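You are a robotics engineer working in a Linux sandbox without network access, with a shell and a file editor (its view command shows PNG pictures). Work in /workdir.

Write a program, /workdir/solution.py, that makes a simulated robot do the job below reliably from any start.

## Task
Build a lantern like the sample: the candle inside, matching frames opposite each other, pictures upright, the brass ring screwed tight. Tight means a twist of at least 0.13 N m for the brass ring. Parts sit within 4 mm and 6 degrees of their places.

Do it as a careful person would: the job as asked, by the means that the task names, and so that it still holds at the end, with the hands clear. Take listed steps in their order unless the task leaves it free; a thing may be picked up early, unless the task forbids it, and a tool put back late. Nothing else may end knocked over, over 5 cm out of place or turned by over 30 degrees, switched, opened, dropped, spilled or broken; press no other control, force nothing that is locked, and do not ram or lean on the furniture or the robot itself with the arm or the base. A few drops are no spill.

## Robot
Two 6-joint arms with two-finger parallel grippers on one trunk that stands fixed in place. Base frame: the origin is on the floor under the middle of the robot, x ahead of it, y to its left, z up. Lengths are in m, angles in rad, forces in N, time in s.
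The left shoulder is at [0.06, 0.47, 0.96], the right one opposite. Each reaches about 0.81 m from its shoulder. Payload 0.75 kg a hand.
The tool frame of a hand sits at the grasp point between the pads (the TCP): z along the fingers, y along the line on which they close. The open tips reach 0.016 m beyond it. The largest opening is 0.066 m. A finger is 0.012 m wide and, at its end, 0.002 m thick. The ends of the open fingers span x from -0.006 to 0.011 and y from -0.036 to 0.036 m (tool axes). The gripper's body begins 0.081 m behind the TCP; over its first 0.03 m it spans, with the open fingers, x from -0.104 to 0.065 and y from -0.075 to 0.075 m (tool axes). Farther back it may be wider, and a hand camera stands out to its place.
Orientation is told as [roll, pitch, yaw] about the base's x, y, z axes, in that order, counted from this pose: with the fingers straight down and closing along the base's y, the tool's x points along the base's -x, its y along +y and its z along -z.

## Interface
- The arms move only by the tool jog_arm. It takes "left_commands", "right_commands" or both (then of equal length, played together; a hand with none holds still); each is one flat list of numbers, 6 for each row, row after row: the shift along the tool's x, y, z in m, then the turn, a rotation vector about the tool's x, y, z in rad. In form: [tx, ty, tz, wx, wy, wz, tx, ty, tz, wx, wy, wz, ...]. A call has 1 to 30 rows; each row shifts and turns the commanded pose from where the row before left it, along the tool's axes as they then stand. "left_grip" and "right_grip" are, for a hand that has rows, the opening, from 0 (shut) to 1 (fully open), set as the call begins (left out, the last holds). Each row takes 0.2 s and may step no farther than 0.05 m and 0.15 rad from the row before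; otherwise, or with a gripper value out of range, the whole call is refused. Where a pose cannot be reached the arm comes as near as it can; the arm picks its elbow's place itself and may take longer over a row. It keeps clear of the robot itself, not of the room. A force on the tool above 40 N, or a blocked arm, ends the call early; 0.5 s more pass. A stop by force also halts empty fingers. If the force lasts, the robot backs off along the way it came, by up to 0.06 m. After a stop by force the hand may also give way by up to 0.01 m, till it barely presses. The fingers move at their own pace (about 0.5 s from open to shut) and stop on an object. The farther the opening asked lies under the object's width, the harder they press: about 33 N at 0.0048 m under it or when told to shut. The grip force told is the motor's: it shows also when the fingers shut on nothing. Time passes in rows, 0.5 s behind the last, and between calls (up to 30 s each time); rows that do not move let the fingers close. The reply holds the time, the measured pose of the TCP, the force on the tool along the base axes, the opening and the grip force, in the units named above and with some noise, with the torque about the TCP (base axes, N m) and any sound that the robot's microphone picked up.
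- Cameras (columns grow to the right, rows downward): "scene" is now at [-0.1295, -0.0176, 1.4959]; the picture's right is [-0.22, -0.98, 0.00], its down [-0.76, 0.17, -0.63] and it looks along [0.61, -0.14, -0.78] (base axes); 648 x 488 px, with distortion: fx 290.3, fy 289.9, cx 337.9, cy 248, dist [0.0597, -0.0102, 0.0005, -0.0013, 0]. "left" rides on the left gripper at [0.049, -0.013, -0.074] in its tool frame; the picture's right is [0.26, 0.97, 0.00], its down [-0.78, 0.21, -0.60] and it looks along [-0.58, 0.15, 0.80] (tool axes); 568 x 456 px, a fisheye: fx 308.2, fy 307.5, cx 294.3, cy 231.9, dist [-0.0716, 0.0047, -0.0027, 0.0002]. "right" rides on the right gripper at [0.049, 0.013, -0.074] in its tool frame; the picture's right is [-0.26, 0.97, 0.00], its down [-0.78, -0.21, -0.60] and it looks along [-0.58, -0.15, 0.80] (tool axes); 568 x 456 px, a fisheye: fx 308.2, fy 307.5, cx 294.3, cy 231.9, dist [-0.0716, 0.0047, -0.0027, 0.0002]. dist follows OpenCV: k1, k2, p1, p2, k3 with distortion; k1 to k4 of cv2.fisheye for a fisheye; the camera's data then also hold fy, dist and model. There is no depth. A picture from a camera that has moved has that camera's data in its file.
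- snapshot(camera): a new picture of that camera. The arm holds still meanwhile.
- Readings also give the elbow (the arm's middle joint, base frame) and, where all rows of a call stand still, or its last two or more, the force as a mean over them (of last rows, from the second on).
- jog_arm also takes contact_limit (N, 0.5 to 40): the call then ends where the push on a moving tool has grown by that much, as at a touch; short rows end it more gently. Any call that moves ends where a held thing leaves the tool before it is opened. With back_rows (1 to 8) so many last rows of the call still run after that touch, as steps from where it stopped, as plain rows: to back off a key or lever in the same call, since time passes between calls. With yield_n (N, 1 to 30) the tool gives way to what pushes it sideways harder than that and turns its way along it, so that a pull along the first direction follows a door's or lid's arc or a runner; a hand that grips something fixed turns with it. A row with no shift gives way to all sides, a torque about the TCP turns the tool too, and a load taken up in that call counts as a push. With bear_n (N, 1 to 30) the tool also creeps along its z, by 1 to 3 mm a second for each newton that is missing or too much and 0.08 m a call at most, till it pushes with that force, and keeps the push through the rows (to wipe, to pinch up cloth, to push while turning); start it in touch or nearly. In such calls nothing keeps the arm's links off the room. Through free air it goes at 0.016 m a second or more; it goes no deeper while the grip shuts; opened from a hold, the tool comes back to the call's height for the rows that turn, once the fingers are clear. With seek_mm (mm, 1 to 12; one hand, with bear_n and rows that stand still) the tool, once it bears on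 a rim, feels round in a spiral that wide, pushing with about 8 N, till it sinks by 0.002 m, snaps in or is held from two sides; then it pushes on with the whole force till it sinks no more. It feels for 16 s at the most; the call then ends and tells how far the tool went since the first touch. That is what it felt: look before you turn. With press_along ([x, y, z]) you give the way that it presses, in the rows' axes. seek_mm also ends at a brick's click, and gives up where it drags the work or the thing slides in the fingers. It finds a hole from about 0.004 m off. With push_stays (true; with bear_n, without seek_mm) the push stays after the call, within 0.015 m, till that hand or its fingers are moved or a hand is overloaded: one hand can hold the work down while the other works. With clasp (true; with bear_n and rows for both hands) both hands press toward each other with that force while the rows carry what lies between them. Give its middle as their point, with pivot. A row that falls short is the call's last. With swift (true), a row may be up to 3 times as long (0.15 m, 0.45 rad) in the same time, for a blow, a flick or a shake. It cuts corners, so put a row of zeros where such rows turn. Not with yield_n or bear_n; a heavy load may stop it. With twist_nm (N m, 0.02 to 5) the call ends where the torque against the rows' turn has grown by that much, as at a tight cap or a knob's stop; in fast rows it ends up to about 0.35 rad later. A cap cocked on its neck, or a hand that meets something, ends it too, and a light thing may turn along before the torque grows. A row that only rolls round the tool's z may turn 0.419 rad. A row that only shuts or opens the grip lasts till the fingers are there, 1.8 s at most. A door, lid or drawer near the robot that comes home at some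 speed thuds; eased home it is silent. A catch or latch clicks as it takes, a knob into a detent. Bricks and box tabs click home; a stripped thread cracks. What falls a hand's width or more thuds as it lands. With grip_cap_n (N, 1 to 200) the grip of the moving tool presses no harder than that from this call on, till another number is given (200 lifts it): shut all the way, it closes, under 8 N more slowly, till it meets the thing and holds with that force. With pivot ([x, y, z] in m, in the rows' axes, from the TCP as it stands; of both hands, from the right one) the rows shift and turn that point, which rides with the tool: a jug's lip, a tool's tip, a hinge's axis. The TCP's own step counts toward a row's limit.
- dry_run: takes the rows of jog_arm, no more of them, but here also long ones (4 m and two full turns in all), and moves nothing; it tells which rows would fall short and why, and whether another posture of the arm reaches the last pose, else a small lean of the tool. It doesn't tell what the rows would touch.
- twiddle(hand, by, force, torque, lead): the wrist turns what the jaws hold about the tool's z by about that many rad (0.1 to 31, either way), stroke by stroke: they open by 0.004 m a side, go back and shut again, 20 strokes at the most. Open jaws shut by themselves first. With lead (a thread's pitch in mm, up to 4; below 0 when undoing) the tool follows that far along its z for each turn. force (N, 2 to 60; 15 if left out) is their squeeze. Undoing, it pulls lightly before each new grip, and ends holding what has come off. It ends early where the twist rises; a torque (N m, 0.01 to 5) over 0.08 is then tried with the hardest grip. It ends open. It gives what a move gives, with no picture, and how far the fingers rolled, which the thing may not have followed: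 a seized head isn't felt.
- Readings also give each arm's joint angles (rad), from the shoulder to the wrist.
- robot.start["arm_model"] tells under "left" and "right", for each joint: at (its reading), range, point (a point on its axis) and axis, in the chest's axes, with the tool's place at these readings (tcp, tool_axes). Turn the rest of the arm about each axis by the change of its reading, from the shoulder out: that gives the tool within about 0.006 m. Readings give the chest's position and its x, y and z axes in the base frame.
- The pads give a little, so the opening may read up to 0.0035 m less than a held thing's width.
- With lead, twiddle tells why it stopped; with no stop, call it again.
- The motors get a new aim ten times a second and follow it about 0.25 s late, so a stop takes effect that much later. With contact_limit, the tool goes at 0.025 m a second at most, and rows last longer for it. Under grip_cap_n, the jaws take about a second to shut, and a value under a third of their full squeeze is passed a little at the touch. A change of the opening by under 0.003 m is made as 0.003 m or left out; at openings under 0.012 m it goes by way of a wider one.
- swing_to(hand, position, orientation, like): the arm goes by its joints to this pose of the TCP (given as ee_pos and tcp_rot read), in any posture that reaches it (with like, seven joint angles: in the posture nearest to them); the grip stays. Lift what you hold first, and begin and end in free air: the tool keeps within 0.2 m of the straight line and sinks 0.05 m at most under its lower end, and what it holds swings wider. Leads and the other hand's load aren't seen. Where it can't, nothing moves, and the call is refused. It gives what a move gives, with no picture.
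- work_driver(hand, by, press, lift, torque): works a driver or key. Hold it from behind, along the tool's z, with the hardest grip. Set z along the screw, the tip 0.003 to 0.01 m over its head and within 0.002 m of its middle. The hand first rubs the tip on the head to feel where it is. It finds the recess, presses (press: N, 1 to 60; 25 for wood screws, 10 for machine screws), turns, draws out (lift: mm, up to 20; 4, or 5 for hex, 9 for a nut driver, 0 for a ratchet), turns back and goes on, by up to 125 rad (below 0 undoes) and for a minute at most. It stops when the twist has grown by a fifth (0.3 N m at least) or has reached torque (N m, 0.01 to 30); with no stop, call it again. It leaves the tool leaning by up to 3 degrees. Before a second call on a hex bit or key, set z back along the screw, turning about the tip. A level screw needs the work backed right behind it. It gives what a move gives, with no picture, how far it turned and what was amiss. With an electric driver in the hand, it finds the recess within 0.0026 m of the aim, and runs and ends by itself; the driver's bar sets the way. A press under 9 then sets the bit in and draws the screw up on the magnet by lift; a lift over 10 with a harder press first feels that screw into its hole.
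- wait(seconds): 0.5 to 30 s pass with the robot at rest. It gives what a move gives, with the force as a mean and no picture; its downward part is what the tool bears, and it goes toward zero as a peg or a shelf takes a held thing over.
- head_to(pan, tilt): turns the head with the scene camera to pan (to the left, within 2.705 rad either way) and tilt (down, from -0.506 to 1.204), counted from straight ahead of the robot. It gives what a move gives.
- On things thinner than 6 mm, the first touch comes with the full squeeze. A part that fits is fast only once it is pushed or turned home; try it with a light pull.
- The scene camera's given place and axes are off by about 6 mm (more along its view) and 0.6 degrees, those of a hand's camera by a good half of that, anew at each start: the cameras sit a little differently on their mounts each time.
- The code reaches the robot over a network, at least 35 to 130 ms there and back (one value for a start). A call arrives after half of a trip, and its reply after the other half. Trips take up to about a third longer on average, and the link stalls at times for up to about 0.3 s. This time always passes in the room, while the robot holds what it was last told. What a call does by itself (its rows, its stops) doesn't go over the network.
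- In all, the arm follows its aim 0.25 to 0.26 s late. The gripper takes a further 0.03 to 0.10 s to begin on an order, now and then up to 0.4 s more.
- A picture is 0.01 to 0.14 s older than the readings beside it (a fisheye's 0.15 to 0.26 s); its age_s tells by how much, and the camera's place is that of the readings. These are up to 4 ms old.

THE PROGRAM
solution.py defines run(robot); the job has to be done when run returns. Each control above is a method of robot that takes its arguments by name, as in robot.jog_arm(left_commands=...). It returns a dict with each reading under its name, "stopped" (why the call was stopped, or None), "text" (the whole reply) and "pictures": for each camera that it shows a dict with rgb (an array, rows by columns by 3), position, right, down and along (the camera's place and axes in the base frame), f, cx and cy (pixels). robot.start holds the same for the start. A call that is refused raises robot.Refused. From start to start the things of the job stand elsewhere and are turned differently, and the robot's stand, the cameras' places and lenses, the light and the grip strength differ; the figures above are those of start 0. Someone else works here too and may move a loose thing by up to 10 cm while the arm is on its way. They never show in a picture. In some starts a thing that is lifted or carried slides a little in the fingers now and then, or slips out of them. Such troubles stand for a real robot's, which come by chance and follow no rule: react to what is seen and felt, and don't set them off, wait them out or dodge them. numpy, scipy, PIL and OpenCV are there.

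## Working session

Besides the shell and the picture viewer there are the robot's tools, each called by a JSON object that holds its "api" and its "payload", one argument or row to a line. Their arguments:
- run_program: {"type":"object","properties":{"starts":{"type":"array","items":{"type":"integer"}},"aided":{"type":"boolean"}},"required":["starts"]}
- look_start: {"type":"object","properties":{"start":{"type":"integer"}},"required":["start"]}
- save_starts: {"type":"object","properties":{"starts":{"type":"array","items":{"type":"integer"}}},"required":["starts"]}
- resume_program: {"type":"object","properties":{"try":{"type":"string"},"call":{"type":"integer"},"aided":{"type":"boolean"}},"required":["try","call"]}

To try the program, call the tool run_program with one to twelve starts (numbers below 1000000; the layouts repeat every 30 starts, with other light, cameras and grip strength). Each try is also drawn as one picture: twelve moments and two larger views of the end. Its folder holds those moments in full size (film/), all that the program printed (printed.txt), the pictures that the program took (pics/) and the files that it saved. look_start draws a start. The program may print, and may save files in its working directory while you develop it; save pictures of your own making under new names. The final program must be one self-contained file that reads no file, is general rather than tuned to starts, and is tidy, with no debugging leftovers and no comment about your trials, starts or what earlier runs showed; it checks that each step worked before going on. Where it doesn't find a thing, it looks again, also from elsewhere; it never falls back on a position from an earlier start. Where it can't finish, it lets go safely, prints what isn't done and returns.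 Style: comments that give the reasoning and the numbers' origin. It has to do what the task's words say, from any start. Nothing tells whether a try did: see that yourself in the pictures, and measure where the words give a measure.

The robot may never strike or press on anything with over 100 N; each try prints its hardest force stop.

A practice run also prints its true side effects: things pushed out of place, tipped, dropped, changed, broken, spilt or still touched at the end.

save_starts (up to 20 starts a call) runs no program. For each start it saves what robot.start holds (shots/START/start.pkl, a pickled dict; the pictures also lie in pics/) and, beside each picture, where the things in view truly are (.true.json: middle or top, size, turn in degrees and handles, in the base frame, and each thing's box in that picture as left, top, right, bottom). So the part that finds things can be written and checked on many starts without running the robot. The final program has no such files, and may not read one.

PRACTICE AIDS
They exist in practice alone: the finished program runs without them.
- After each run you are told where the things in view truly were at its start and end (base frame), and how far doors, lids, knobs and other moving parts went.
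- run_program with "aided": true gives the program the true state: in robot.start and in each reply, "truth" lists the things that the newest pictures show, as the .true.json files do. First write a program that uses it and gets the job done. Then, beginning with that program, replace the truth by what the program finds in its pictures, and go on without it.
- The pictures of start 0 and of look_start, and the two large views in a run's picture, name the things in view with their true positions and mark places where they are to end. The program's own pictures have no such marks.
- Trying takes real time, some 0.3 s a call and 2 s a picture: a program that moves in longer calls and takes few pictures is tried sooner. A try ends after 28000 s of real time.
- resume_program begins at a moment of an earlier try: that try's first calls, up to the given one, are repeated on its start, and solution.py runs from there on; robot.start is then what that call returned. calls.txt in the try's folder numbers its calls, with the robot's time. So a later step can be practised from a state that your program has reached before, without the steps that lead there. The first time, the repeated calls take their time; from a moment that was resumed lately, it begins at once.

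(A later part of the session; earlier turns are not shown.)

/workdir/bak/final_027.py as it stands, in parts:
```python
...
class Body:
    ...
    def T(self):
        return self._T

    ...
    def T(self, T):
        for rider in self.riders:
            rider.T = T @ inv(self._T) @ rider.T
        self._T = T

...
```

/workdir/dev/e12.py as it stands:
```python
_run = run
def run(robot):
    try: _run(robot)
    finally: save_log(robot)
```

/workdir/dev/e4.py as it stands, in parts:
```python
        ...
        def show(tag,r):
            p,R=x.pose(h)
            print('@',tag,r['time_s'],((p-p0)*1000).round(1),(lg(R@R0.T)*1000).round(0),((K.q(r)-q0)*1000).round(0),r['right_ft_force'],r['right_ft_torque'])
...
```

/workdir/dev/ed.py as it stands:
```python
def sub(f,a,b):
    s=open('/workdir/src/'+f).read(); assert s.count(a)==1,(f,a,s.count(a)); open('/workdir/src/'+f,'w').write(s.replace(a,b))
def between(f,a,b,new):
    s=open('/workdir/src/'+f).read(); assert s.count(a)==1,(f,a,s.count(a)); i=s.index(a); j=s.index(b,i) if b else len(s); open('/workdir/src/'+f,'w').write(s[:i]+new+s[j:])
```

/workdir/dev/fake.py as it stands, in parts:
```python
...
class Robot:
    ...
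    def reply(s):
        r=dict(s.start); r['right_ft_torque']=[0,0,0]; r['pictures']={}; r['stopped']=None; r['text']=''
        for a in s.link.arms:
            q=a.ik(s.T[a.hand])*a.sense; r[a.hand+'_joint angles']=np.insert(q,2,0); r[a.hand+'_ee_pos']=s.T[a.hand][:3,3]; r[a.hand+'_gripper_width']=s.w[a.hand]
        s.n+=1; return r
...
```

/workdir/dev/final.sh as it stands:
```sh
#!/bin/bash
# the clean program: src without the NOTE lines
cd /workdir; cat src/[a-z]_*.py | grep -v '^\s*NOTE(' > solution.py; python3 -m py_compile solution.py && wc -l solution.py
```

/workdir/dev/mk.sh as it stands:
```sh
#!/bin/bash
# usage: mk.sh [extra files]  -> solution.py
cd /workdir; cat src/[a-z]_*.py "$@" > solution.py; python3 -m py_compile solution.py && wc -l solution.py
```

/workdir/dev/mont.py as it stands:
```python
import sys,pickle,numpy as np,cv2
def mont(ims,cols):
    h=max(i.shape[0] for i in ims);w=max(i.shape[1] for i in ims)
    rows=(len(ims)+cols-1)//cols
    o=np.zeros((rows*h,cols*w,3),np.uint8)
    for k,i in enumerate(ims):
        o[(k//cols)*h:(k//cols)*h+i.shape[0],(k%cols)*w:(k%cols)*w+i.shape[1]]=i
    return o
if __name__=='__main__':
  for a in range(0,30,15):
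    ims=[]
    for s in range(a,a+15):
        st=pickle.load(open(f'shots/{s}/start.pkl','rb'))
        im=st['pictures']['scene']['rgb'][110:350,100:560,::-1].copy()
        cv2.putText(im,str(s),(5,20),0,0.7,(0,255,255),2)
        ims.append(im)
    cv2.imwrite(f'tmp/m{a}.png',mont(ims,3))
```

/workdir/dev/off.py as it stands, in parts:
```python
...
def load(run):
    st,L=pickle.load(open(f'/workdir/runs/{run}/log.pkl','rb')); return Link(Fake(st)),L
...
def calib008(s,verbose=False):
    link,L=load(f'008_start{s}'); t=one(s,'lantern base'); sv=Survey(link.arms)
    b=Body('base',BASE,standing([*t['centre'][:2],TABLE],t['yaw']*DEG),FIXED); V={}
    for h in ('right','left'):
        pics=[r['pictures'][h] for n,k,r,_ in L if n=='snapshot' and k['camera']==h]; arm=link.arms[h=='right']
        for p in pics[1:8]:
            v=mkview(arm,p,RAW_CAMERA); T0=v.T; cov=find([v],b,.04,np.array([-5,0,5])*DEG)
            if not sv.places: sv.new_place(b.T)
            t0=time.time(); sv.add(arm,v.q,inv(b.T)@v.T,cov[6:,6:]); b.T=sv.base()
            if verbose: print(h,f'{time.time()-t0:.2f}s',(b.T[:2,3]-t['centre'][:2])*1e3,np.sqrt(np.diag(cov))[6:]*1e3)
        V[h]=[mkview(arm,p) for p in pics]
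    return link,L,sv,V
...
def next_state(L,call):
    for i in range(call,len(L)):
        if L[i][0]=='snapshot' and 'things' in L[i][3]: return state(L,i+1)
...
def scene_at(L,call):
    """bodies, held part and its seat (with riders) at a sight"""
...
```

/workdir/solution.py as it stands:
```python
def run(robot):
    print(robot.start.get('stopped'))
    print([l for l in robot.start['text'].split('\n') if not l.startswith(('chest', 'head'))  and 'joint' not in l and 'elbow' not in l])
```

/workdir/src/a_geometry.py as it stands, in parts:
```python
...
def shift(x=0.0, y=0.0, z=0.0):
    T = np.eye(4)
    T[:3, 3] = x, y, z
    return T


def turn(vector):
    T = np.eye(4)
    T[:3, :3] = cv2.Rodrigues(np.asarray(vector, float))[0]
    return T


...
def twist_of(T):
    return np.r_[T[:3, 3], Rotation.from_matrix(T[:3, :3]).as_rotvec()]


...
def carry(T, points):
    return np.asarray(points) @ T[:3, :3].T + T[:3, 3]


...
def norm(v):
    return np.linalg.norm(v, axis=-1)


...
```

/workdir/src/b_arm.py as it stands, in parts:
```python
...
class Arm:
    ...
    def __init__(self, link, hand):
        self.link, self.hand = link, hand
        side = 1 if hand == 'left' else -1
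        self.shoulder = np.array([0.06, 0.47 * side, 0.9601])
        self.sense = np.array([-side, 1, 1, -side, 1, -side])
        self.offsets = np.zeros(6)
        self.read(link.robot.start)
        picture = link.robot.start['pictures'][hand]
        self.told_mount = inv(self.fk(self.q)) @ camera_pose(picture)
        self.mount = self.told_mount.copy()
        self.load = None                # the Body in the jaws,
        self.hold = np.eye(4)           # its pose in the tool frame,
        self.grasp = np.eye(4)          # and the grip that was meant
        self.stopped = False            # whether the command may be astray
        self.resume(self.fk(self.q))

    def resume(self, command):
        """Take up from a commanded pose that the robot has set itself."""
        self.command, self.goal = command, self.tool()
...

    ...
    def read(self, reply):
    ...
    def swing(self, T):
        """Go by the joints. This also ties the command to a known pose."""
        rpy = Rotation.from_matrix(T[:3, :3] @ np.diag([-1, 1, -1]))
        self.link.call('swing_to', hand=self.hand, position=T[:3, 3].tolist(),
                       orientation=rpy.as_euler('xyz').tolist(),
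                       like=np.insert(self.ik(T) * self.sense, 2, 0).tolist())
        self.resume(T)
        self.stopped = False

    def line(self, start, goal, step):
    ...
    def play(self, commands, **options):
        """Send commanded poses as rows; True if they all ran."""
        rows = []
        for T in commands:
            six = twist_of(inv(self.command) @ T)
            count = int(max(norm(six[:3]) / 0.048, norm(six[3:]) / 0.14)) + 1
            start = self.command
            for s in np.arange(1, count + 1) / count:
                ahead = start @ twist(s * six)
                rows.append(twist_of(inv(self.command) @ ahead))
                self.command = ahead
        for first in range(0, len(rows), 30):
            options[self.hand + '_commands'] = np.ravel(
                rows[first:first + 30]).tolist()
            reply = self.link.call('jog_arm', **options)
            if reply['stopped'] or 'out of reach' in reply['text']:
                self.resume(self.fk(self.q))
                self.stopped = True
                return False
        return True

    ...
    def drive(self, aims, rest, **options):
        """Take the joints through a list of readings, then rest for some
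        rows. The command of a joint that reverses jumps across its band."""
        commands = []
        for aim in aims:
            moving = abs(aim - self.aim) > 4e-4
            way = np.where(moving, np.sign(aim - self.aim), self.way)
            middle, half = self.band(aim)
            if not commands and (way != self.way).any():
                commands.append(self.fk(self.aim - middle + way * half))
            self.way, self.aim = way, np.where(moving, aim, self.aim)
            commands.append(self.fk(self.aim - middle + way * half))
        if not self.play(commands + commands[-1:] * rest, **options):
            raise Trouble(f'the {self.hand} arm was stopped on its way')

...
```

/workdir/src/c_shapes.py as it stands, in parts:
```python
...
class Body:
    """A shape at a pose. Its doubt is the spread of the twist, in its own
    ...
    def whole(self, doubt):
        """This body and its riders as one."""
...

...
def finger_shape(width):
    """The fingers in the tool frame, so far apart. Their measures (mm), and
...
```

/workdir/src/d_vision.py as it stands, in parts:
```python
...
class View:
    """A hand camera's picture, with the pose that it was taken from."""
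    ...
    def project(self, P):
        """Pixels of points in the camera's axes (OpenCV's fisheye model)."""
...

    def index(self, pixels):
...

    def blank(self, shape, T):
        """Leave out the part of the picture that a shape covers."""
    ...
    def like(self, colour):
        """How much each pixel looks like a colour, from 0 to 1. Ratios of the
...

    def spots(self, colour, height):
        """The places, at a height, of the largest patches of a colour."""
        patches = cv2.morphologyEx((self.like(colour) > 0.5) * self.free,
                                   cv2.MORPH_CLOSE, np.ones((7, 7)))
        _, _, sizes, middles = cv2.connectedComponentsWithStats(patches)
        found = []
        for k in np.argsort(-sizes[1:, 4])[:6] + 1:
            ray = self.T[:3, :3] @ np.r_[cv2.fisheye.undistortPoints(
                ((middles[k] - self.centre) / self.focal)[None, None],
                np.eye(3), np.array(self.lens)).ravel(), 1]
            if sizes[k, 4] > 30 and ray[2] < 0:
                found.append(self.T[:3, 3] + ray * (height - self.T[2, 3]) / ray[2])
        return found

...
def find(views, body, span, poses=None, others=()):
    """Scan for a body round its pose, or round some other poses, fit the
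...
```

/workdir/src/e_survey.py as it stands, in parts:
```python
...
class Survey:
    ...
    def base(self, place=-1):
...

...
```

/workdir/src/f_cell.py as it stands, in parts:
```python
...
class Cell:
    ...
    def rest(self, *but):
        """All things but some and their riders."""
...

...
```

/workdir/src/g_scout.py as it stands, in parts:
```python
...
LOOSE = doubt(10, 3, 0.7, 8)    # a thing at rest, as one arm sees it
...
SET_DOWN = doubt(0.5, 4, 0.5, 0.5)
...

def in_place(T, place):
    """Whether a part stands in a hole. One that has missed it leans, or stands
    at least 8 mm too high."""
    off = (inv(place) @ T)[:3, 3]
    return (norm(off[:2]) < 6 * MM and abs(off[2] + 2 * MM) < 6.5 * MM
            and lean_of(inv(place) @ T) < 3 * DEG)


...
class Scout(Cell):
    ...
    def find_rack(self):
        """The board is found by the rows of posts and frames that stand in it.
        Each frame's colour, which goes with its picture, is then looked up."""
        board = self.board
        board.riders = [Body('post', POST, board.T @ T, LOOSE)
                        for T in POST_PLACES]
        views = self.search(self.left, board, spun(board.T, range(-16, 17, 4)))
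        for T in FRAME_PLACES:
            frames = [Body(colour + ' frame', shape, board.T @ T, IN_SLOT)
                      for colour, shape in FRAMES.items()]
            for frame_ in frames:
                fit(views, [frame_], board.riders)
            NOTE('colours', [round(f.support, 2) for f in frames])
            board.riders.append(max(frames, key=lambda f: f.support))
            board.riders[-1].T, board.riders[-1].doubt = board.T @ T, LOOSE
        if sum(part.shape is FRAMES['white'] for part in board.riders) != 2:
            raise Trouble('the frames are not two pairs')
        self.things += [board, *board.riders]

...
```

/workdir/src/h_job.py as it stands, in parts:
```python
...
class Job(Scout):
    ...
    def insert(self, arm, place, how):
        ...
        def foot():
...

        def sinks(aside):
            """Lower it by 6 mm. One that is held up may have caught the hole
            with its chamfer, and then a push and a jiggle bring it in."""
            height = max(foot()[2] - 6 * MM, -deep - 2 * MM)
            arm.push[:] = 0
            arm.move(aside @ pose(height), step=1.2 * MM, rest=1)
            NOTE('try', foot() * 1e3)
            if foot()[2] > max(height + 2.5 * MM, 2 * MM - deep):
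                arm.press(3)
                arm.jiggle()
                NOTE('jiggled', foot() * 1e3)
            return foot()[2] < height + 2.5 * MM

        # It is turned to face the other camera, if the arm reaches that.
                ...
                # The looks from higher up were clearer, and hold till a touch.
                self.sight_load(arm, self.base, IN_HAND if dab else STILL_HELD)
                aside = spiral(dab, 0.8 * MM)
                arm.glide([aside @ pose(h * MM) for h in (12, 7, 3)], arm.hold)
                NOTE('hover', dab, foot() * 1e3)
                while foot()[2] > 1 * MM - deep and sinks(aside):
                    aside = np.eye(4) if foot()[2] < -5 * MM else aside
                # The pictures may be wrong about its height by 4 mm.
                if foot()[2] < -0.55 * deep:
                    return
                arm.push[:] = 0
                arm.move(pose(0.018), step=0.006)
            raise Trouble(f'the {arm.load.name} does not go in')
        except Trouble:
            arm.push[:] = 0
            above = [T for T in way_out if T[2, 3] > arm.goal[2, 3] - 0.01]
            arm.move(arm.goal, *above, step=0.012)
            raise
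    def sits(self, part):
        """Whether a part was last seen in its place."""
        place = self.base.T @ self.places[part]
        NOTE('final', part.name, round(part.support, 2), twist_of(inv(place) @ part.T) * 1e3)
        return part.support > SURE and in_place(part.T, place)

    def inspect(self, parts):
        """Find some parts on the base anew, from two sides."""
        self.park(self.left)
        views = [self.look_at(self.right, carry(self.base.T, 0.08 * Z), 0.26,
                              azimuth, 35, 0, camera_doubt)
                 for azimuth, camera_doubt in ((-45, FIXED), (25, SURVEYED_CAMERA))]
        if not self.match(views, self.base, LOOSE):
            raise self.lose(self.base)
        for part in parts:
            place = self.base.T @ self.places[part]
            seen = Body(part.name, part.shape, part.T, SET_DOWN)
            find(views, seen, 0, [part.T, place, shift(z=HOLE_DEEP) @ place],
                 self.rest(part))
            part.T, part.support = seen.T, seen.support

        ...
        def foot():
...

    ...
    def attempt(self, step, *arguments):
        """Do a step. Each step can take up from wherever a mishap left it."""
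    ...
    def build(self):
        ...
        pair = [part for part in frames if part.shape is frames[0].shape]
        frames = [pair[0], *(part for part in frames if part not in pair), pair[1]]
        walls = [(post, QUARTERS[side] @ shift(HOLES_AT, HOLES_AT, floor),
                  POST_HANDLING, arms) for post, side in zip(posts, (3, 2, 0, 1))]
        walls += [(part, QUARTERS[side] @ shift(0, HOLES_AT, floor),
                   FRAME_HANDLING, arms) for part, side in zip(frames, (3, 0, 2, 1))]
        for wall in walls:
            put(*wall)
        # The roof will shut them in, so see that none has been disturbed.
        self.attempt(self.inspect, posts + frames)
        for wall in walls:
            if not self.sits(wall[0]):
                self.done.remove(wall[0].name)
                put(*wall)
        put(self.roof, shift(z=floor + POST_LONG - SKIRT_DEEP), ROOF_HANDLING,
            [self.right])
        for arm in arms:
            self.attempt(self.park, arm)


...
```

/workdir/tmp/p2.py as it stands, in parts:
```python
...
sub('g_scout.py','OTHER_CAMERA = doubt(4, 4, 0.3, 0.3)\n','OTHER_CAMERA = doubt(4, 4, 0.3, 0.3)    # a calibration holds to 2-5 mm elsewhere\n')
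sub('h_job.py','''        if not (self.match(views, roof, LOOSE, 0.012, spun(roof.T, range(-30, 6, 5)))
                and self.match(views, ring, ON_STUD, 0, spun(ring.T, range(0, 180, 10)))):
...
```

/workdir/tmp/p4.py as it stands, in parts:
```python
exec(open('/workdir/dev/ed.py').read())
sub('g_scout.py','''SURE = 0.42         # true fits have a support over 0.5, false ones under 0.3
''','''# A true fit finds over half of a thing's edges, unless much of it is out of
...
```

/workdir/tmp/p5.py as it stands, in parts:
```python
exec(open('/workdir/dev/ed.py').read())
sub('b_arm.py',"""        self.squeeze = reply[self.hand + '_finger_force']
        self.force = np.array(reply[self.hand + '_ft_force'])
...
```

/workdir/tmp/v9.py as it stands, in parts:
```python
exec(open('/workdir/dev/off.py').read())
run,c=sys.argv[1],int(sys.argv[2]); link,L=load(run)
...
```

{"api": "resume_program", "payload": {
  "try": "027_start212",
  "call": 645
}}

```text
start 212: the program ran to its end; ended at 902 s after 0 calls; force stops 0; side effects: lantern pane1 is still touched; picture: runs/030_start212/film.png
truly, at the start (base frame, m): lantern base middle [0.346, -0.104, 0.763], turned 64.0 degrees; square post middle [0.28, 0.079, 0.815], turned -91.0 degrees; tree frame middle [0.282, 0.172, 0.814], turned -91.0 degrees; square post middle [0.332, 0.078, 0.815], turned -91.0 degrees; tree frame middle [0.334, 0.171, 0.814], turned -91.0 degrees; square post middle [0.384, 0.077, 0.815], turned -91.0 degrees; star frame middle [0.386, 0.17, 0.814], turned -91.0 degrees; square post middle [0.436, 0.077, 0.815], turned -91.0 degrees; star frame middle [0.438, 0.17, 0.814], turned -91.0 degrees; cream candle middle [0.357, -0.262, 0.786], turned -102.0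 degrees; lantern roof middle [0.351, -0.391, 0.789], turned -88.0 degrees; brass ring middle [0.461, -0.294, 0.759], turned 176.0 degrees; slotted board middle [0.359, 0.136, 0.759], turned -91.0 degrees; masking tape scrap middle [0.493, 0.171, 0.752], turned -155.0 degrees; lantern parts tray middle [0.349, -0.351, 0.755], turned -88.0 degrees; masking tape scrap middle [0.476, -0.368, 0.751], turned 131.0 degrees
truly, at the end (base frame, m): lantern base middle [0.334, -0.05, 0.763], turned 79.0 degrees; square post middle [0.375, -0.109, 0.822], turned -101.0 degrees; tree frame middle [0.282, 0.172, 0.814], turned -91.0 degrees; square post middle [0.276, -0.09, 0.822], turned -101.0 degrees; tree frame middle [0.335, 0.172, 0.834], turned -91.0 degrees; square post middle [0.393, -0.011, 0.822], turned -101.0 degrees; star frame middle [0.384, -0.059, 0.821], turned -100.0 degrees; square post middle [0.294, 0.008, 0.822], turned -101.0 degrees; star frame middle [0.438, 0.169, 0.814], turned -91.0 degrees; cream candle middle [0.334, -0.05, 0.794], turned -82.0 degrees; lantern roof middle [0.343, -0.39, 0.789], turned -96.0 degrees; brass ring middle [0.343, -0.39, 0.838], turned 152.0 degrees; slotted board middle [0.359, 0.136, 0.759], turned -91.0 degrees; masking tape scrap middle [0.493, 0.171, 0.752], turned -155.0 degrees; masking tape strip middle [0.582, 0.313, 0.762], its own corners [[0.518, 0.341, 0.75], [0.645, 0.332, 0.751], [0.645, 0.332, 0.774], [0.518, 0.341, 0.773]], 17% lying open; lantern parts tray middle [0.341, -0.35, 0.755], turned -88.0 degrees
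None
['time_s: 902.0', 'left_ee_pos: [0.3332, 0.1684, 0.8927]', 'left_tcp_rot: [0.05, -0.173, -1.646]', 'left_ft_force: [0.7, -0.2, -5.0]', 'left_ft_torque: [-0.11, -0.14, 0.03]', 'left_gripper_width: 0.0109', 'left_finger_force: 32.7', 'right_ee_pos: [0.3024, -0.337, 1.0779]', 'right_tcp_rot: [0.054, -0.02, 0.513]', 'right_ft_force: [-2.1, -1.1, -1.5]', 'right_ft_torque: [0.01, -0.12, -0.01]', 'right_gripper_width: 0.0657', 'right_finger_force: 0.0']
```

```bash
cd /workdir && cp bak/final_027.py solution.py && cat > tmp/k2.py <<'EOF'
import glob,re,collections,numpy as np
np.set_printoptions(precision=1,suppress=True,linewidth=200)
for f in sorted(glob.glob('runs/02[0-6]_start*/notes.txt')):
    if '/023' in f or '/024' in f: continue
    name=None; h=None; T=[]
    L=[l.replace('[',' ').replace(']',' ').split() for l in open(f)]
    for i,w in enumerate(L):
        if len(w)<2: continue
        if w[1]=='=====': name=w[3] if w[3]=='frame' else w[2]; h=None; tilt=w[-2]
        elif w[1]=='hover' and name=='frame': h=np.array(w[3:],float); T=[]; dab=w[2]
        elif w[1] in('try','jiggled') and h is not None and len(w)==8:
            p=np.array(w[2:],float); T.append((w[1][0],round(float(p[0]-h[0]),1),round(float(p[0]),1),round(float(p[2]),1)))
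        elif w[1]=='sight' and h is not None:
            if max(abs(t[1]) for t in T)>4:
                v=np.array(w[3:9],float)
                print(f[5:17],w[0],'tilt',tilt,'dab',dab,' '.join(f'{a}{b}/{c}@{d}' for a,b,c,d in T),'| sight',v[[0,2,4]],L[i+1][1] if i+1<len(L) else '')
            h=None
EOF
python3 tmp/k2.py
```

```text
020_start45/ 765 tilt 0 dab 1 t0.7/0.4@-1.9 t1.0/0.8@-5.1 j-4.1/-4.4@-11.4 | sight [ 0.3 -0.6  7.2] final
020_start57/ 701 tilt 10 dab 0 t-1.6/-0.9@-0.4 j3.5/4.2@-3.0 t4.5/5.2@-3.6 j7.1/7.8@-4.7 | sight [-6.3  1.6 66.6] hover
020_start60/ 702 tilt 10 dab 0 t-0.6/0.1@-0.9 t3.9/4.6@-2.1 j4.3/5.0@-3.5 | sight [-5.8  0.8 55.2] hover
020_start64/ 677 tilt 15 dab 0 t6.0/4.9@0.4 j7.1/6.0@-0.9 | sight [-8.  -0.5 78.6] hover
020_start64/ 691 tilt 15 dab 1 t1.6/1.1@-0.9 j4.4/3.9@-2.6 t4.7/4.2@-2.9 j6.9/6.4@-3.7 | sight [-8.1  1.3 80. ] hover
020_start67/ 727 tilt 15 dab 0 t1.5/0.9@-1.2 j-4.2/-4.8@-11.0 | sight [ 0.7  0.1 -3.8] final
020_start72/ 727 tilt 15 dab 0 t1.5/1.6@0.1 j-4.8/-4.7@-3.0 t-3.2/-3.1@-2.9 j-3.8/-3.6@-4.3 | sight [  7.3   1.9 -76.8] hover
020_start74/ 727 tilt 0 dab 0 t0.2/0.5@-1.6 t3.8/4.1@-3.1 j5.0/5.2@-4.4 | sight [-4.7  1.4 44.1] hover
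020_start74/ 739 tilt 0 dab 1 t-0.8/-0.3@-1.9 t2.4/2.8@-3.1 j4.6/5.0@-4.6 | sight [-3.5  1.7 36.6] hover
020_start74/ 751 tilt 0 dab 2 t1.9/1.6@-2.4 t5.0/4.7@-3.2 j9.8/9.5@-5.6 | sight [-5.7  1.3 60. ] hover
021_start100 701 tilt 0 dab 1 t0.5/-0.1@-0.6 j2.0/1.3@-2.4 t3.2/2.5@-2.9 j6.2/5.5@-4.4 | sight [-7.4  1.8 73. ] hover
021_start100 827 tilt 0 dab 1 t0.5/-0.4@-1.4 t4.1/3.3@-2.2 j6.2/5.4@-4.1 | sight [-6.4  2.  67.5] hover
021_start102 742 tilt 15 dab 1 t-0.4/-0.4@-0.4 t1.9/2.0@-0.9 j6.1/6.1@-3.1 | sight [-5.  -0.5 68.7] hover
021_start102 766 tilt 15 dab 3 t3.4/0.3@-2.0 t4.4/1.3@-2.1 j3.7/0.5@-3.2 | sight [-1.7  3.3  9.5] hover
021_start104 566 tilt 15 dab 0 t4.3/3.3@0.7 j4.3/3.3@0.3 | sight [-3.4  0.1 37.7] hover
021_start104 594 tilt 15 dab 2 t0.4/1.0@-1.8 t0.1/0.8@-2.3 j-6.1/-5.5@-6.6 t-6.0/-5.4@-6.8 j-4.3/-3.7@-13.9 | sight [  12.3    0.4 -172.3] final
021_start105 653 tilt 0 dab 0 t2.2/1.9@-0.6 j2.9/2.7@-2.0 t3.6/3.4@-2.4 j6.9/6.7@-4.2 | sight [-7.3  1.7 68.5] hover
021_start105 723 tilt 0 dab 0 t5.1/7.2@4.2 j1.4/3.5@2.8 | sight [-4.6 -5.1 74.1] hover
021_start105 735 tilt 0 dab 1 t1.3/-0.0@-0.6 t6.1/4.7@-1.8 j7.1/5.7@-3.0 | sight [-7.4  1.4 69.4] hover
021_start105 850 tilt 0 dab 0 t0.7/1.0@-1.3 t3.1/3.4@-2.3 j5.0/5.2@-3.4 | sight [-1.1 -0.8 11.8] hover
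021_start105 894 tilt 0 dab 3 t2.6/0.8@-2.1 t5.5/3.6@-3.0 j5.8/4.0@-5.7 t6.1/4.3@-5.7 j5.2/3.4@-10.2 t5.2/3.4@-10.3 | sight [ 0.1  1.6 14.5] final
021_start106 750 tilt 0 dab 0 t0.1/0.1@0.9 j2.4/2.4@-2.7 t2.8/2.8@-2.9 j5.8/5.8@-4.2 | sight [-1.8  0.3 19.6] hover
021_start106 762 tilt 0 dab 1 t1.7/0.7@-2.7 t4.7/3.7@-4.3 j6.3/5.3@-5.4 | sight [-3.5  1.  36.9] hover
021_start106 779 tilt 0 dab 2 t0.9/1.2@-1.6 t2.7/3.0@-4.3 j3.2/3.5@-5.2 t4.4/4.7@-5.5 j6.6/6.9@-6.9 | sight [0.3 6.  7.9] final
021_start109 654 tilt 0 dab 1 t0.2/-0.1@-1.5 t3.2/2.9@-2.3 j5.2/4.8@-3.5 | sight [-7.1  2.4 78.6] hover
021_start109 665 tilt 0 dab 2 t4.1/3.6@0.6 j3.9/3.4@0.5 | sight [-4.5  0.5 40.8] hover
021_start111 743 tilt 10 dab 3 t1.2/-0.2@-2.4 t4.8/3.5@-3.5 j6.1/4.7@-5.0 | sight [-0.9  1.3 12.2] hover
021_start111 767 tilt 10 dab 5 t0.9/0.6@-2.2 t3.8/3.5@-2.7 j5.7/5.5@-4.7 | sight [-4.4  1.7 42.5] hover
021_start111 779 tilt 10 dab 6 t2.2/-0.5@-2.7 t3.2/0.5@-2.9 j7.4/4.7@-5.1 | sight [-1.4  1.4 15.5] hover
022_start108 760 tilt 0 dab 0 t-0.3/0.5@-1.3 t3.4/4.2@-2.7 j5.3/6.1@-4.3 | sight [-6.9  2.4 63.3] hover
022_start112 650 tilt 10 dab 0 t2.1/1.4@-0.6 j3.5/2.9@-2.0 t6.5/5.8@-2.7 j6.3/5.7@-4.2 | sight [-8.4  0.7 78.3] hover
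022_start116 579 tilt 0 dab 1 t-1.0/-1.4@-0.7 t1.7/1.3@-1.5 j4.6/4.2@-3.1 | sight [-5.9  1.6 61.4] hover
022_start118 712 tilt 0 dab 0 t-0.7/-0.2@-1.6 t1.2/1.7@-3.5 j4.4/4.9@-5.7 t3.6/4.1@-5.8 j5.9/6.4@-8.2 | sight [ -5.7   1.3 174. ] final
022_start137 608 tilt 15 dab 0 t-0.8/-0.6@-0.2 t4.0/4.2@-1.1 j4.1/4.2@-2.6 | sight [-5.9  0.6 58.8] hover
025_start141 678 tilt 25 dab 0 t3.0/1.9@1.3 j6.1/5.0@-1.0 t5.7/4.6@-1.7 j7.6/6.5@-3.4 | sight [-6.4  0.6 74.4] hover
026_start127 670 tilt 25 dab 0 t5.9/3.6@-0.8 j-3.0/-5.3@-6.1 t3.4/1.1@-3.8 j-4.1/-6.5@-9.5 | sight [ 0.1  0.1 -6.6] final
026_start127 758 tilt 35 dab 0 t4.0/2.0@0.7 j5.3/3.2@0.6 | sight [-0.7  0.4  1.4] hover
026_start128 749 tilt 20 dab 0 t1.7/2.6@0.5 j-4.5/-3.6@-10.2 t-0.4/0.6@-11.1 | sight [ 1.8 -2.2  8.1] final
026_start129 616 tilt 15 dab 0 t0.3/1.1@-0.7 j-5.0/-4.2@-8.4 t-0.8/0.0@-9.3 j-0.4/0.4@-12.3 | sight [ 0.4 -0.3 -6.5] final
026_start133 744 tilt 0 dab 0 t0.3/-0.3@-2.5 t7.6/7.0@-4.5 j9.9/9.3@-6.0 t9.7/9.1@-6.0 j10.3/9.7@-7.4 | sight [ -5.8   7.2 159.6] final
026_start134 713 tilt 20 dab 0 t-0.5/-0.7@0.1 t5.9/5.7@-1.8 j8.0/7.8@-3.4 | sight [-7.7  1.  72.6] hover
026_start135 623 tilt 10 dab 0 t2.0/0.9@-1.6 t6.1/5.0@-3.1 j7.6/6.6@-4.2 | sight [-6.9 -0.5 72.5] hover
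026_start135 655 tilt 10 dab 2 t0.4/2.2@-1.4 t1.0/2.9@-1.7 j-5.6/-3.7@-6.0 t-3.9/-2.0@-6.8 j-7.4/-5.5@-10.7 t-3.0/-1.1@-9.1 j-7.8/-6.0@-15.6 | sight [   4.3    5.5 -157. ] final
```

```bash
cd /workdir && cat > tmp/k3.py <<'EOF'
exec(open('/workdir/dev/off.py').read())
def NOTE(*a): pass
from multiprocessing import Pool
def one_run(f):
    run=f.split('/')[-2]
    try: link,L=load(run)
    except Exception as e: return None
    rows=[l for l in open(f) if ' colours ' in l]
    if not rows: return None
    c=int(rows[-1].split(']')[0][1:])
    snaps=[i for i in range(c) if L[i][0]=='snapshot'][-2:]
    V=[]
    for i,d in zip(snaps,(FIXED,OTHER_CAMERA)):
        n,kk,r,st=L[i]; e=st['left']; v=View(r['pictures']['left'],e['tool']@e['mount'],d); v.blank(finger_shape(e['width']+2*MM),e['tool']); v.near=[PLATFORM]; V.append(v)
    B=next_state(L,c+1); board=[b for b in B if b.name=='board'][0]
    names=[b.name[0] for b in B if 'frame' in b.name]
    board.riders=[Body('post',POST,board.T@T,LOOSE) for T in POST_PLACES]
    w=board.whole(LOOSE); find(V,w,.012); 
    rail=np.array([(x*MM,0,FRAME_LONG-1*MM) for x in range(-30,31,5)])
    g=np.array([[v.like('green')[v.index(v.project(carry(inv(v.T)@w.T@T,rail)))].mean() for v in V] for T in FRAME_PLACES])
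    return run,''.join(names),g
fs=[f for f in sorted(glob.glob('/workdir/runs/02[0-6]_start*/notes.txt')) if '/023' not in f and '/024' not in f]
with Pool(4) as p: R=[r for r in p.map(one_run,fs) if r]
G=[];W=[]
for run,names,g in R:
    for n,x in zip(names,g): (G if n=='g' else W).append((x.mean(),*x,run))
print(len(R)); print('green lowest',[(np.round(x[:3],2),x[3]) for x in sorted(G)[:5]]); print('white highest',[(np.round(x[:3],2),x[3]) for x in sorted(W)[-5:]])
EOF
nproc; time python3 tmp/k3.py
```

```text
2
56
green lowest [(array([0.56, 0.22, 0.89], dtype=float32), '026_start127'), (array([0.62, 0.3 , 0.93], dtype=float32), '020_start67'), (array([0.63, 0.31, 0.94], dtype=float32), '025_start123'), (array([0.63, 0.46, 0.81], dtype=float32), '025_start120'), (array([0.67, 0.38, 0.96], dtype=float32), '022_start113')]
white highest [(array([0.09, 0.09, 0.1 ], dtype=float32), '026_start128'), (array([0.1, 0.1, 0.1], dtype=float32), '026_start133'), (array([0.1 , 0.09, 0.1 ], dtype=float32), '022_start113'), (array([0.1 , 0.09, 0.11], dtype=float32), '025_start124'), (array([0.1, 0.1, 0.1], dtype=float32), '026_start133')]
real	0m9.911s
user	0m13.671s
sys	0m4.154s
```

```bash
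cd /workdir
cat > tmp/ed12.py <<'EOF'
exec(open('/workdir/dev/ed.py').read())
# 1. a swivelling frame is not taken for a sinking one
sub('h_job.py','''        def sinks(aside):
            """Lower it''','''        def depth():
            """How far it is in. A frame with one corner on the rim swivels in
            the pads, and lets the hand sink about as far as it strays along
            the slot, beyond the usual scatter of 2 mm."""
            along, _, height = foot()[:3]
            return -height - max(abs(along) - 2 * MM, 0)

        def sinks(aside):
            """Lower it''')
sub('h_job.py','''            return foot()[2] < height + 2.5 * MM
''','''            return depth() > -height - 2.5 * MM
''')
sub('h_job.py','''                if foot()[2] < -0.55 * deep:
''','''                if depth() > 0.55 * deep:
''')
# 2. cocked hypotheses
sub('g_scout.py','''def in_place(T, place):''','''def seatings(place):
    """How a part may stand at its hole: in it, on the rim, or cocked. With one
    corner in its 12 mm slot, a frame 76 mm wide leans by 9 degrees."""
    return [place, shift(z=HOLE_DEEP) @ place] + [
        place @ shift(-way * 4.5 * MM, 0, HOLE_DEEP / 2) @ turn(way * 9 * DEG * Y)
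        for way in (-1, 1)]


def in_place(T, place):''')
sub('h_job.py','''            place = self.base.T @ self.places[part]
            seen = Body(part.name, part.shape, part.T, SET_DOWN)
            find(views, seen, 0, [part.T, place, shift(z=HOLE_DEEP) @ place],
                 self.rest(part))
''','''            seen = Body(part.name, part.shape, part.T, SET_DOWN)
            poses = [part.T, *seatings(self.base.T @ self.places[part])]
            find(views, seen, 0, poses, self.rest(part))
''')
# 3. frames before posts
sub('h_job.py','''        # The roof will shut them in, so see that none has been disturbed.
        self.attempt(self.inspect, posts + frames)
        for wall in walls:
''','''        # The roof will shut them in, so see that none has been disturbed. The
        # frames are mended first, since a cocked one pushes a post aside.
        self.attempt(self.inspect, frames + posts)
        for wall in reversed(walls):
''')
# 5. colours
between('g_scout.py','''        for T in FRAME_PLACES:
            frames = [''','''        if sum(part.shape is FRAMES['white']''','''        rail = np.linspace((-0.03, 0, FRAME_LONG), (0.03, 0, FRAME_LONG), 13)
        for place in FRAME_PLACES:
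            T = board.T @ place
            # A white top rail scores up to 0.1, a green one at least 0.5.
            score = np.mean([view.likeness('green', carry(T, rail)) for view in views])
            NOTE('colours', round(score, 2))
            colour = 'green' if score > 0.3 else 'white'
            board.riders.append(Body(colour + ' frame', FRAMES[colour], T, LOOSE))
''')
sub('d_vision.py','''    def spots(self, colour, height):''','''    def likeness(self, colour, points):
        """How much the picture looks like a colour where some points show."""
        pixels = self.project(carry(inv(self.T), points))
        return self.like(colour)[self.index(pixels)].mean()

    def spots(self, colour, height):''')
EOF
cat dev/ed.py; python3 tmp/ed12.py; diff -r bak/src_027 src; grep -h '!!' runs/02[0-6]*/notes.txt | cut -c1-220 | sed 's/^\[[0-9]*\]//' | sed 's/[0-9.]\+/N/g' | sort | uniq -c | sort -rn | head -12
```

```text
def sub(f,a,b):
    s=open('/workdir/src/'+f).read(); assert s.count(a)==1,(f,a,s.count(a)); open('/workdir/src/'+f,'w').write(s.replace(a,b))
def between(f,a,b,new):
    s=open('/workdir/src/'+f).read(); assert s.count(a)==1,(f,a,s.count(a)); i=s.index(a); j=s.index(b,i) if b else len(s); open('/workdir/src/'+f,'w').write(s[:i]+new+s[j:])
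diff -r bak/src_027/d_vision.py src/d_vision.py
79a80,84
>     def likeness(self, colour, points):
>         """How much the picture looks like a colour where some points show."""
>         pixels = self.project(carry(inv(self.T), points))
>         return self.like(colour)[self.index(pixels)].mean()
> 
diff -r bak/src_027/g_scout.py src/g_scout.py
50a51,58
> def seatings(place):
>     """How a part may stand at its hole: in it, on the rim, or cocked. With one
>     corner in its 12 mm slot, a frame 76 mm wide leans by 9 degrees."""
>     return [place, shift(z=HOLE_DEEP) @ place] + [
>         place @ shift(-way * 4.5 * MM, 0, HOLE_DEEP / 2) @ turn(way * 9 * DEG * Y)
>         for way in (-1, 1)]
> 
> 
195,202c203,210
<         for T in FRAME_PLACES:
<             frames = [Body(colour + ' frame', shape, board.T @ T, IN_SLOT)
<                       for colour, shape in FRAMES.items()]
<             for frame_ in frames:
<                 fit(views, [frame_], board.riders)
<             NOTE('colours', [round(f.support, 2) for f in frames])
<             board.riders.append(max(frames, key=lambda f: f.support))
<             board.riders[-1].T, board.riders[-1].doubt = board.T @ T, LOOSE
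---
>         rail = np.linspace((-0.03, 0, FRAME_LONG), (0.03, 0, FRAME_LONG), 13)
>         for place in FRAME_PLACES:
>             T = board.T @ place
>             # A white top rail scores up to 0.1, a green one at least 0.5.
>             score = np.mean([view.likeness('green', carry(T, rail)) for view in views])
>             NOTE('colours', round(score, 2))
>             colour = 'green' if score > 0.3 else 'white'
>             board.riders.append(Body(colour + ' frame', FRAMES[colour], T, LOOSE))
diff -r bak/src_027/h_job.py src/h_job.py
228a229,235
>         def depth():
>             """How far it is in. A frame with one corner on the rim swivels in
>             the pads, and lets the hand sink about as far as it strays along
>             the slot, beyond the usual scatter of 2 mm."""
>             along, _, height = foot()[:3]
>             return -height - max(abs(along) - 2 * MM, 0)
> 
240c247
<             return foot()[2] < height + 2.5 * MM
---
>             return depth() > -height - 2.5 * MM
273c280
<                 if foot()[2] < -0.55 * deep:
---
>                 if depth() > 0.55 * deep:
299d305
<             place = self.base.T @ self.places[part]
301,302c307,308
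<             find(views, seen, 0, [part.T, place, shift(z=HOLE_DEEP) @ place],
<                  self.rest(part))
---
>             poses = [part.T, *seatings(self.base.T @ self.places[part])]
>             find(views, seen, 0, poses, self.rest(part))
577,579c583,586
<         # The roof will shut them in, so see that none has been disturbed.
<         self.attempt(self.inspect, posts + frames)
<         for wall in walls:
---
>         # The roof will shut them in, so see that none has been disturbed. The
>         # frames are mended first, since a cocked one pushes a post aside.
>         self.attempt(self.inspect, frames + posts)
>         for wall in reversed(walls):
      7    !! jog_arm ["right joints allow a turn about the tool's z of: [N, -N]", 'stopped in row N (right hand): the held thing left the tool; the commanded pose is now the measured one']
      2    !! jog_arm ["right joints allow a turn about the tool's z of: [N, -N]", 'stops so far: N, the hardest at N N', 'stopped in row N (right hand): the force on the tool passed its limit at N N (the readings
      2    !! jog_arm ["left joints allow a turn about the tool's z of: [N, -N]", 'stopped in row N (left hand): the held thing left the tool; the commanded pose is now the measured one']
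      2    !! jog_arm ["left joints allow a turn about the tool's z of: [N, -N]", 'heard: thud']
      1    !! jog_arm ["right joints allow a turn about the tool's z of: [N, -N]", 'stops so far: N, the hardest at N N', 'stopped in row N (right hand): the force on the tool passed its limit at N N (the readings 
```

```bash
cd /workdir && cat > tmp/ed13.py <<'EOF'
exec(open('/workdir/dev/ed.py').read())
sub('b_arm.py','''        self.stopped = False            # whether the command may be astray
''','''        self.stopped = None             # why the command may be astray
''')
sub('b_arm.py','''        self.resume(T)
        self.stopped = False
''','''        self.resume(T)
        self.stopped = None
''')
sub('b_arm.py','''                self.stopped = True
''','''                self.stopped = reply['stopped'] or 'stopped out of reach'
''')
sub('b_arm.py','''f'the {self.hand} arm was stopped on its way')''','''f'the {self.hand} arm {self.stopped}')''')
EOF
python3 tmp/ed13.py; grep -n "stopped" src/*.py dev/fake.py
cat > tmp/k4.py <<'EOF'
exec(open('/workdir/dev/off.py').read())
def NOTE(*a): pass
from multiprocessing import Pool
def one_run(f):
    run=f.split('/')[-2]; lines=open(f).read().split('\n'); out=[]
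    cs=[int(l.split(']')[0][1:]) for l,m in zip(lines,lines[1:]) if 'match base' in l and ' final ' in m]
    if not cs: return out
    link,L=load(run)
    for c in cs:
        snaps=[i for i in range(c) if L[i][0]=='snapshot'][-2:]
        V=[]
        for i,d in zip(snaps,(FIXED,SURVEYED_CAMERA)):
            n,kk,r,st=L[i]; e=st['right']
            if kk['camera']!='right': break
            v=View(r['pictures']['right'],e['tool']@e['mount'],d); v.blank(finger_shape(e['width']+2*MM),e['tool']); v.near=[PLATFORM]; V.append(v)
        if len(V)<2: continue
        B,_,base=scene_at(L,snaps[1]+1); rest=[b for b in B if b is not base and b not in base.riders]
        # put every rider at its nominal place, as if the first check had missed a fault
        for p in base.riders:
            if p.name=='candle': continue
            cand=[base.T@Q@shift(HOLES_AT*(p.name=='post'),HOLES_AT,BASE_HIGH-HOLE_DEEP)@H for Q in QUARTERS for H in QUARTERS[::1 if p.name=='post' else 2]]
            p.T=min(cand,key=lambda T:norm(twist_of(inv(T)@p.T)*[1,1,1,.02,.02,.02]))
        w=base.whole(LOOSE); find(V,w,.012,None,rest); base.T=w.T
        for p in base.riders:
            if p.name=='candle': continue
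            others=[b for b in B if b is not p]; S=[]; cams=[v.T for v in V]
            for T in seatings(p.T):
                b=Body(p.name,p.shape,T,SET_DOWN); fit(V,[b],others); S.append((round(b.support,2),in_place(b.T,p.T)))
                for v,C in zip(V,cams): v.T=C
            out.append((run,c,p.name,S))
    return out
fs=[f for f in sorted(glob.glob('/workdir/runs/02[0-6]_start*/notes.txt')) if '/023' not in f and '/024' not in f]
with Pool(2) as p: R=sum(p.map(one_run,fs),[])
print(len(R)); M=[]
for run,c,n,S in R:
    good=max([s for s,ok in S if ok],default=0); bad=max([s for s,ok in S if not ok],default=0); M.append((round(good-bad,2),run,c,n,[float(s) for s,_ in S]))
for m in sorted(M)[:16]: print(*m)
EOF
time python3 tmp/k4.py
```

```text
src/b_arm.py:39:        self.stopped = None             # why the command may be astray
src/b_arm.py:137:        self.stopped = None
src/b_arm.py:177:            if reply['stopped'] or 'out of reach' in reply['text']:
src/b_arm.py:179:                self.stopped = reply['stopped'] or 'stopped out of reach'
src/b_arm.py:207:            raise Trouble(f'the {self.hand} arm {self.stopped}')
src/h_job.py:501:        if arm.stopped:
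dev/fake.py:10:        r=dict(s.start); r['right_ft_torque']=[0,0,0]; r['pictures']={}; r['stopped']=None; r['text']=''
dev/fake.py:22:    def snapshot(s,camera): return dict(pictures={camera:s.start['pictures'][camera]},text='',stopped=None)
262
-0.77 022_start118 722 white frame [0.46, 0.48, 0.36, 0.77]
-0.58 026_start135 665 green frame [0.32, 0.32, 0.58, 0.23]
-0.36 026_start133 753 white frame [0.34, 0.38, 0.29, 0.7]
-0.19 026_start133 753 post [0.26, 0.27, 0.11, 0.45]
-0.01 026_start135 665 post [0.46, 0.47, 0.42, 0.12]
0.03 022_start118 722 post [0.35, 0.32, 0.08, 0.25]
0.06 022_start104 730 post [0.84, 0.78, 0.31, 0.25]
0.07 025_start137 761 white frame [0.63, 0.56, 0.37, 0.35]
0.08 025_start125 774 green frame [0.63, 0.55, 0.4, 0.42]
0.08 026_start131 786 white frame [0.64, 0.56, 0.31, 0.36]
0.09 022_start118 722 white frame [0.75, 0.66, 0.35, 0.37]
0.09 025_start119 779 green frame [0.67, 0.58, 0.38, 0.44]
0.09 025_start125 774 white frame [0.7, 0.61, 0.36, 0.3]
0.09 026_start135 774 white frame [0.71, 0.62, 0.35, 0.32]
0.1 026_start131 679 white frame [0.69, 0.59, 0.35, 0.34]
0.1 026_start135 880 green frame [0.64, 0.54, 0.34, 0.36]
real	0m40.185s
user	1m6.766s
sys	0m2.706s
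```

```bash
cd /workdir && dev/mk.sh dev/dbg.py dev/e12.py && cat dev/dryall.sh && (time sh dev/dryall.sh) 2>&1 | tail -36 | cut -c1-110; dev/final.sh; awk 'length>88' solution.py | wc -l; python3 -m pyflakes solution.py 2>&1 | head
```

```text
2205 solution.py
cd /workdir; (python3 dev/dry.py $(seq 0 14) > tmp/d1.txt 2>&1 & python3 dev/dry.py $(seq 15 29) > tmp/d2.txt 2>&1; wait); cat tmp/d1.txt tmp/d2.txt
Giving up: the frames are not two pairs. Not in place: 1 candle, 1 ring, 1 roof, 4 post, 2 white frame, 2 gree
26 calls 65 0.9 
Trying again: the frames are not two pairs.
Trying again: the frames are not two pairs.
Trying again: the frames are not two pairs.
Trying again: the frames are not two pairs.
Trying again: the frames are not two pairs.
Trying again: the frames are not two pairs.
Trying again: the frames are not two pairs.
Trying again: the frames are not two pairs.
Giving up: the frames are not two pairs. Not in place: 1 candle, 1 ring, 1 roof, 4 post, 2 white frame, 2 gree
27 calls 65 0.9 
Trying again: the frames are not two pairs.
Trying again: the frames are not two pairs.
Trying again: the frames are not two pairs.
Trying again: the frames are not two pairs.
Trying again: the frames are not two pairs.
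Trying again: the frames are not two pairs.
Trying again: the frames are not two pairs.
Trying again: the frames are not two pairs.
Giving up: the frames are not two pairs. Not in place: 1 candle, 1 ring, 1 roof, 4 post, 2 white frame, 2 gree
28 calls 65 0.9 
Trying again: the frames are not two pairs.
Trying again: the frames are not two pairs.
Trying again: the frames are not two pairs.
Trying again: the frames are not two pairs.
Trying again: the frames are not two pairs.
Trying again: the frames are not two pairs.
Trying again: the frames are not two pairs.
Trying again: the frames are not two pairs.
Giving up: the frames are not two pairs. Not in place: 1 candle, 1 ring, 1 roof, 4 post, 2 white frame, 2 gree
29 calls 65 0.9 

real	0m21.613s
user	0m41.913s
sys	0m0.580s
2131 solution.py
0
python3.13: No module named pyflakes
```

```bash
cd /workdir && cat dev/dry.py | cut -c1-220
```

```text
# dry run of solution.py on the kinematic fake, with vision replaced by the truth
import os,sys,traceback; sys.path.insert(0,'/workdir/dev'); os.makedirs(f'/workdir/tmp/dry{sys.argv[1]}',exist_ok=True); os.chdir(f'/workdir/tmp/dry{sys.argv[1]}')
exec(open('/workdir/dev/off.py').read()); import fake
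for s in map(int,sys.argv[1:]):
    ns={}; exec(compile(open('/workdir/solution.py').read(),'solution.py','exec'),ns); seen=set(); rng=np.random.default_rng(s); S=s; s%=30
    def find_(views,body,*a,**k):
        n={'base':'lantern base','board':'slotted board','roof':'lantern roof','candle':'cream candle','ring':'brass ring','sample':'sample lantern'}.get(body.name)
        body.support=1
        if n and n not in seen:
            seen.add(n)
            if n=='sample lantern':
                try: body.T=TT(one(s,n),.897)
                except IndexError: body.T=TT(one(s,'lantern roof'),.897); body.T=shift(y=-.2)@body.T@turn(rng.uniform(0,2)*Z)
            elif n=='brass ring':
                t=one(s,n); body.T=standing(t['centre'],t['yaw']*DEG)@turn(t['tilt']*DEG*X)@shift(z=-.0237)
            else: body.T=TT(one(s,n),.756 if n in('lantern roof','cream candle') else .75) if s!=27 or n!='slotted board' else standing((.49,.2,.75),-1.57)
        elif n=='brass ring' and 5*DEG<lean_of(body.T)<30*DEG: body.T=standing((*body.T[:2,3],.756),heading(body.T[:,0]))
        elif 'frame' in body.name and not ns['CELL'][0].things: body.support=1-.5*((len(ns['CELL'][0].board.riders)<6)!=('white' in body.name))
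        return np.eye(12)*1e-4
    ns['find']=find_; ns['fit']=lambda v,b,*a,**k: [find_(v,x) for x in b][0]
    ns['View'].spots=lambda self,c,h:[np.array(one(s,'brass ring')['centre']) if 'brass ring' not in seen else ns['CELL'][0].ring.T[:3,3]]
    ns['Arm'].band=lambda self,q:(np.zeros(6),np.zeros(6)); ns['STIFFNESS']=1e9; ns['save_log']=lambda r:0
    ns['Survey'].add=lambda self,arm,base,*a: setattr(self,'b',base); ns['Survey'].base=lambda self:self.b; ns['Survey'].agrees=lambda *a:True; ns['scan']=lambda *a:[]
    t0=time.time(); R=fake.Robot(s,ns,None); R.turn_left=rng.uniform(2,2.5)*2*np.pi
    take=ns['Job'].take
    def take_(self,arm,thing,grip,jaws,*a): R.want=jaws.least+.002; return take(self,arm,thing,grip,jaws,*a)
    ns['Job'].take=take_
    roll=ns['Arm'].roll
    def roll_(self,angle):
        R.turn_left-=angle; roll(self,angle); self.torque=np.array([0,0,.5*(R.turn_left<0)])
    ns['Arm'].roll=roll_
    try: ns['run'](R)
    except Exception: traceback.print_exc()
    print(S,'calls',R.n,round(time.time()-t0,1),' '.join(l.split('=====')[1].strip().replace('tilt ','').replace(' 0 0',' 0').replace('left','L').replace('right','R').replace('white ','').replace('green ','').replace('fr
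```

```bash
cd /workdir && python3 - <<'EOF'
s=open('dev/dry.py').read()
s=s.replace("    ns['View'].spots=","    ns['View'].likeness=lambda self,c,P: float(len(ns['CELL'][0].board.riders)<6)\n    ns['View'].spots=")
open('dev/dry.py','w').write(s)
EOF
dev/mk.sh dev/dbg.py dev/e12.py && sh dev/dryall.sh > tmp/dall.txt 2>&1; grep -c 'lantern is built' tmp/dall.txt; grep -v 'calls\|is built' tmp/dall.txt | sort | uniq -c | head; dev/final.sh; cp solution.py bak/final_031.py; rm -rf bak/src_031; cp -r src bak/src_031; grep -c NOTE solution.py
```

```text
2205 solution.py
30
2131 solution.py
0
```

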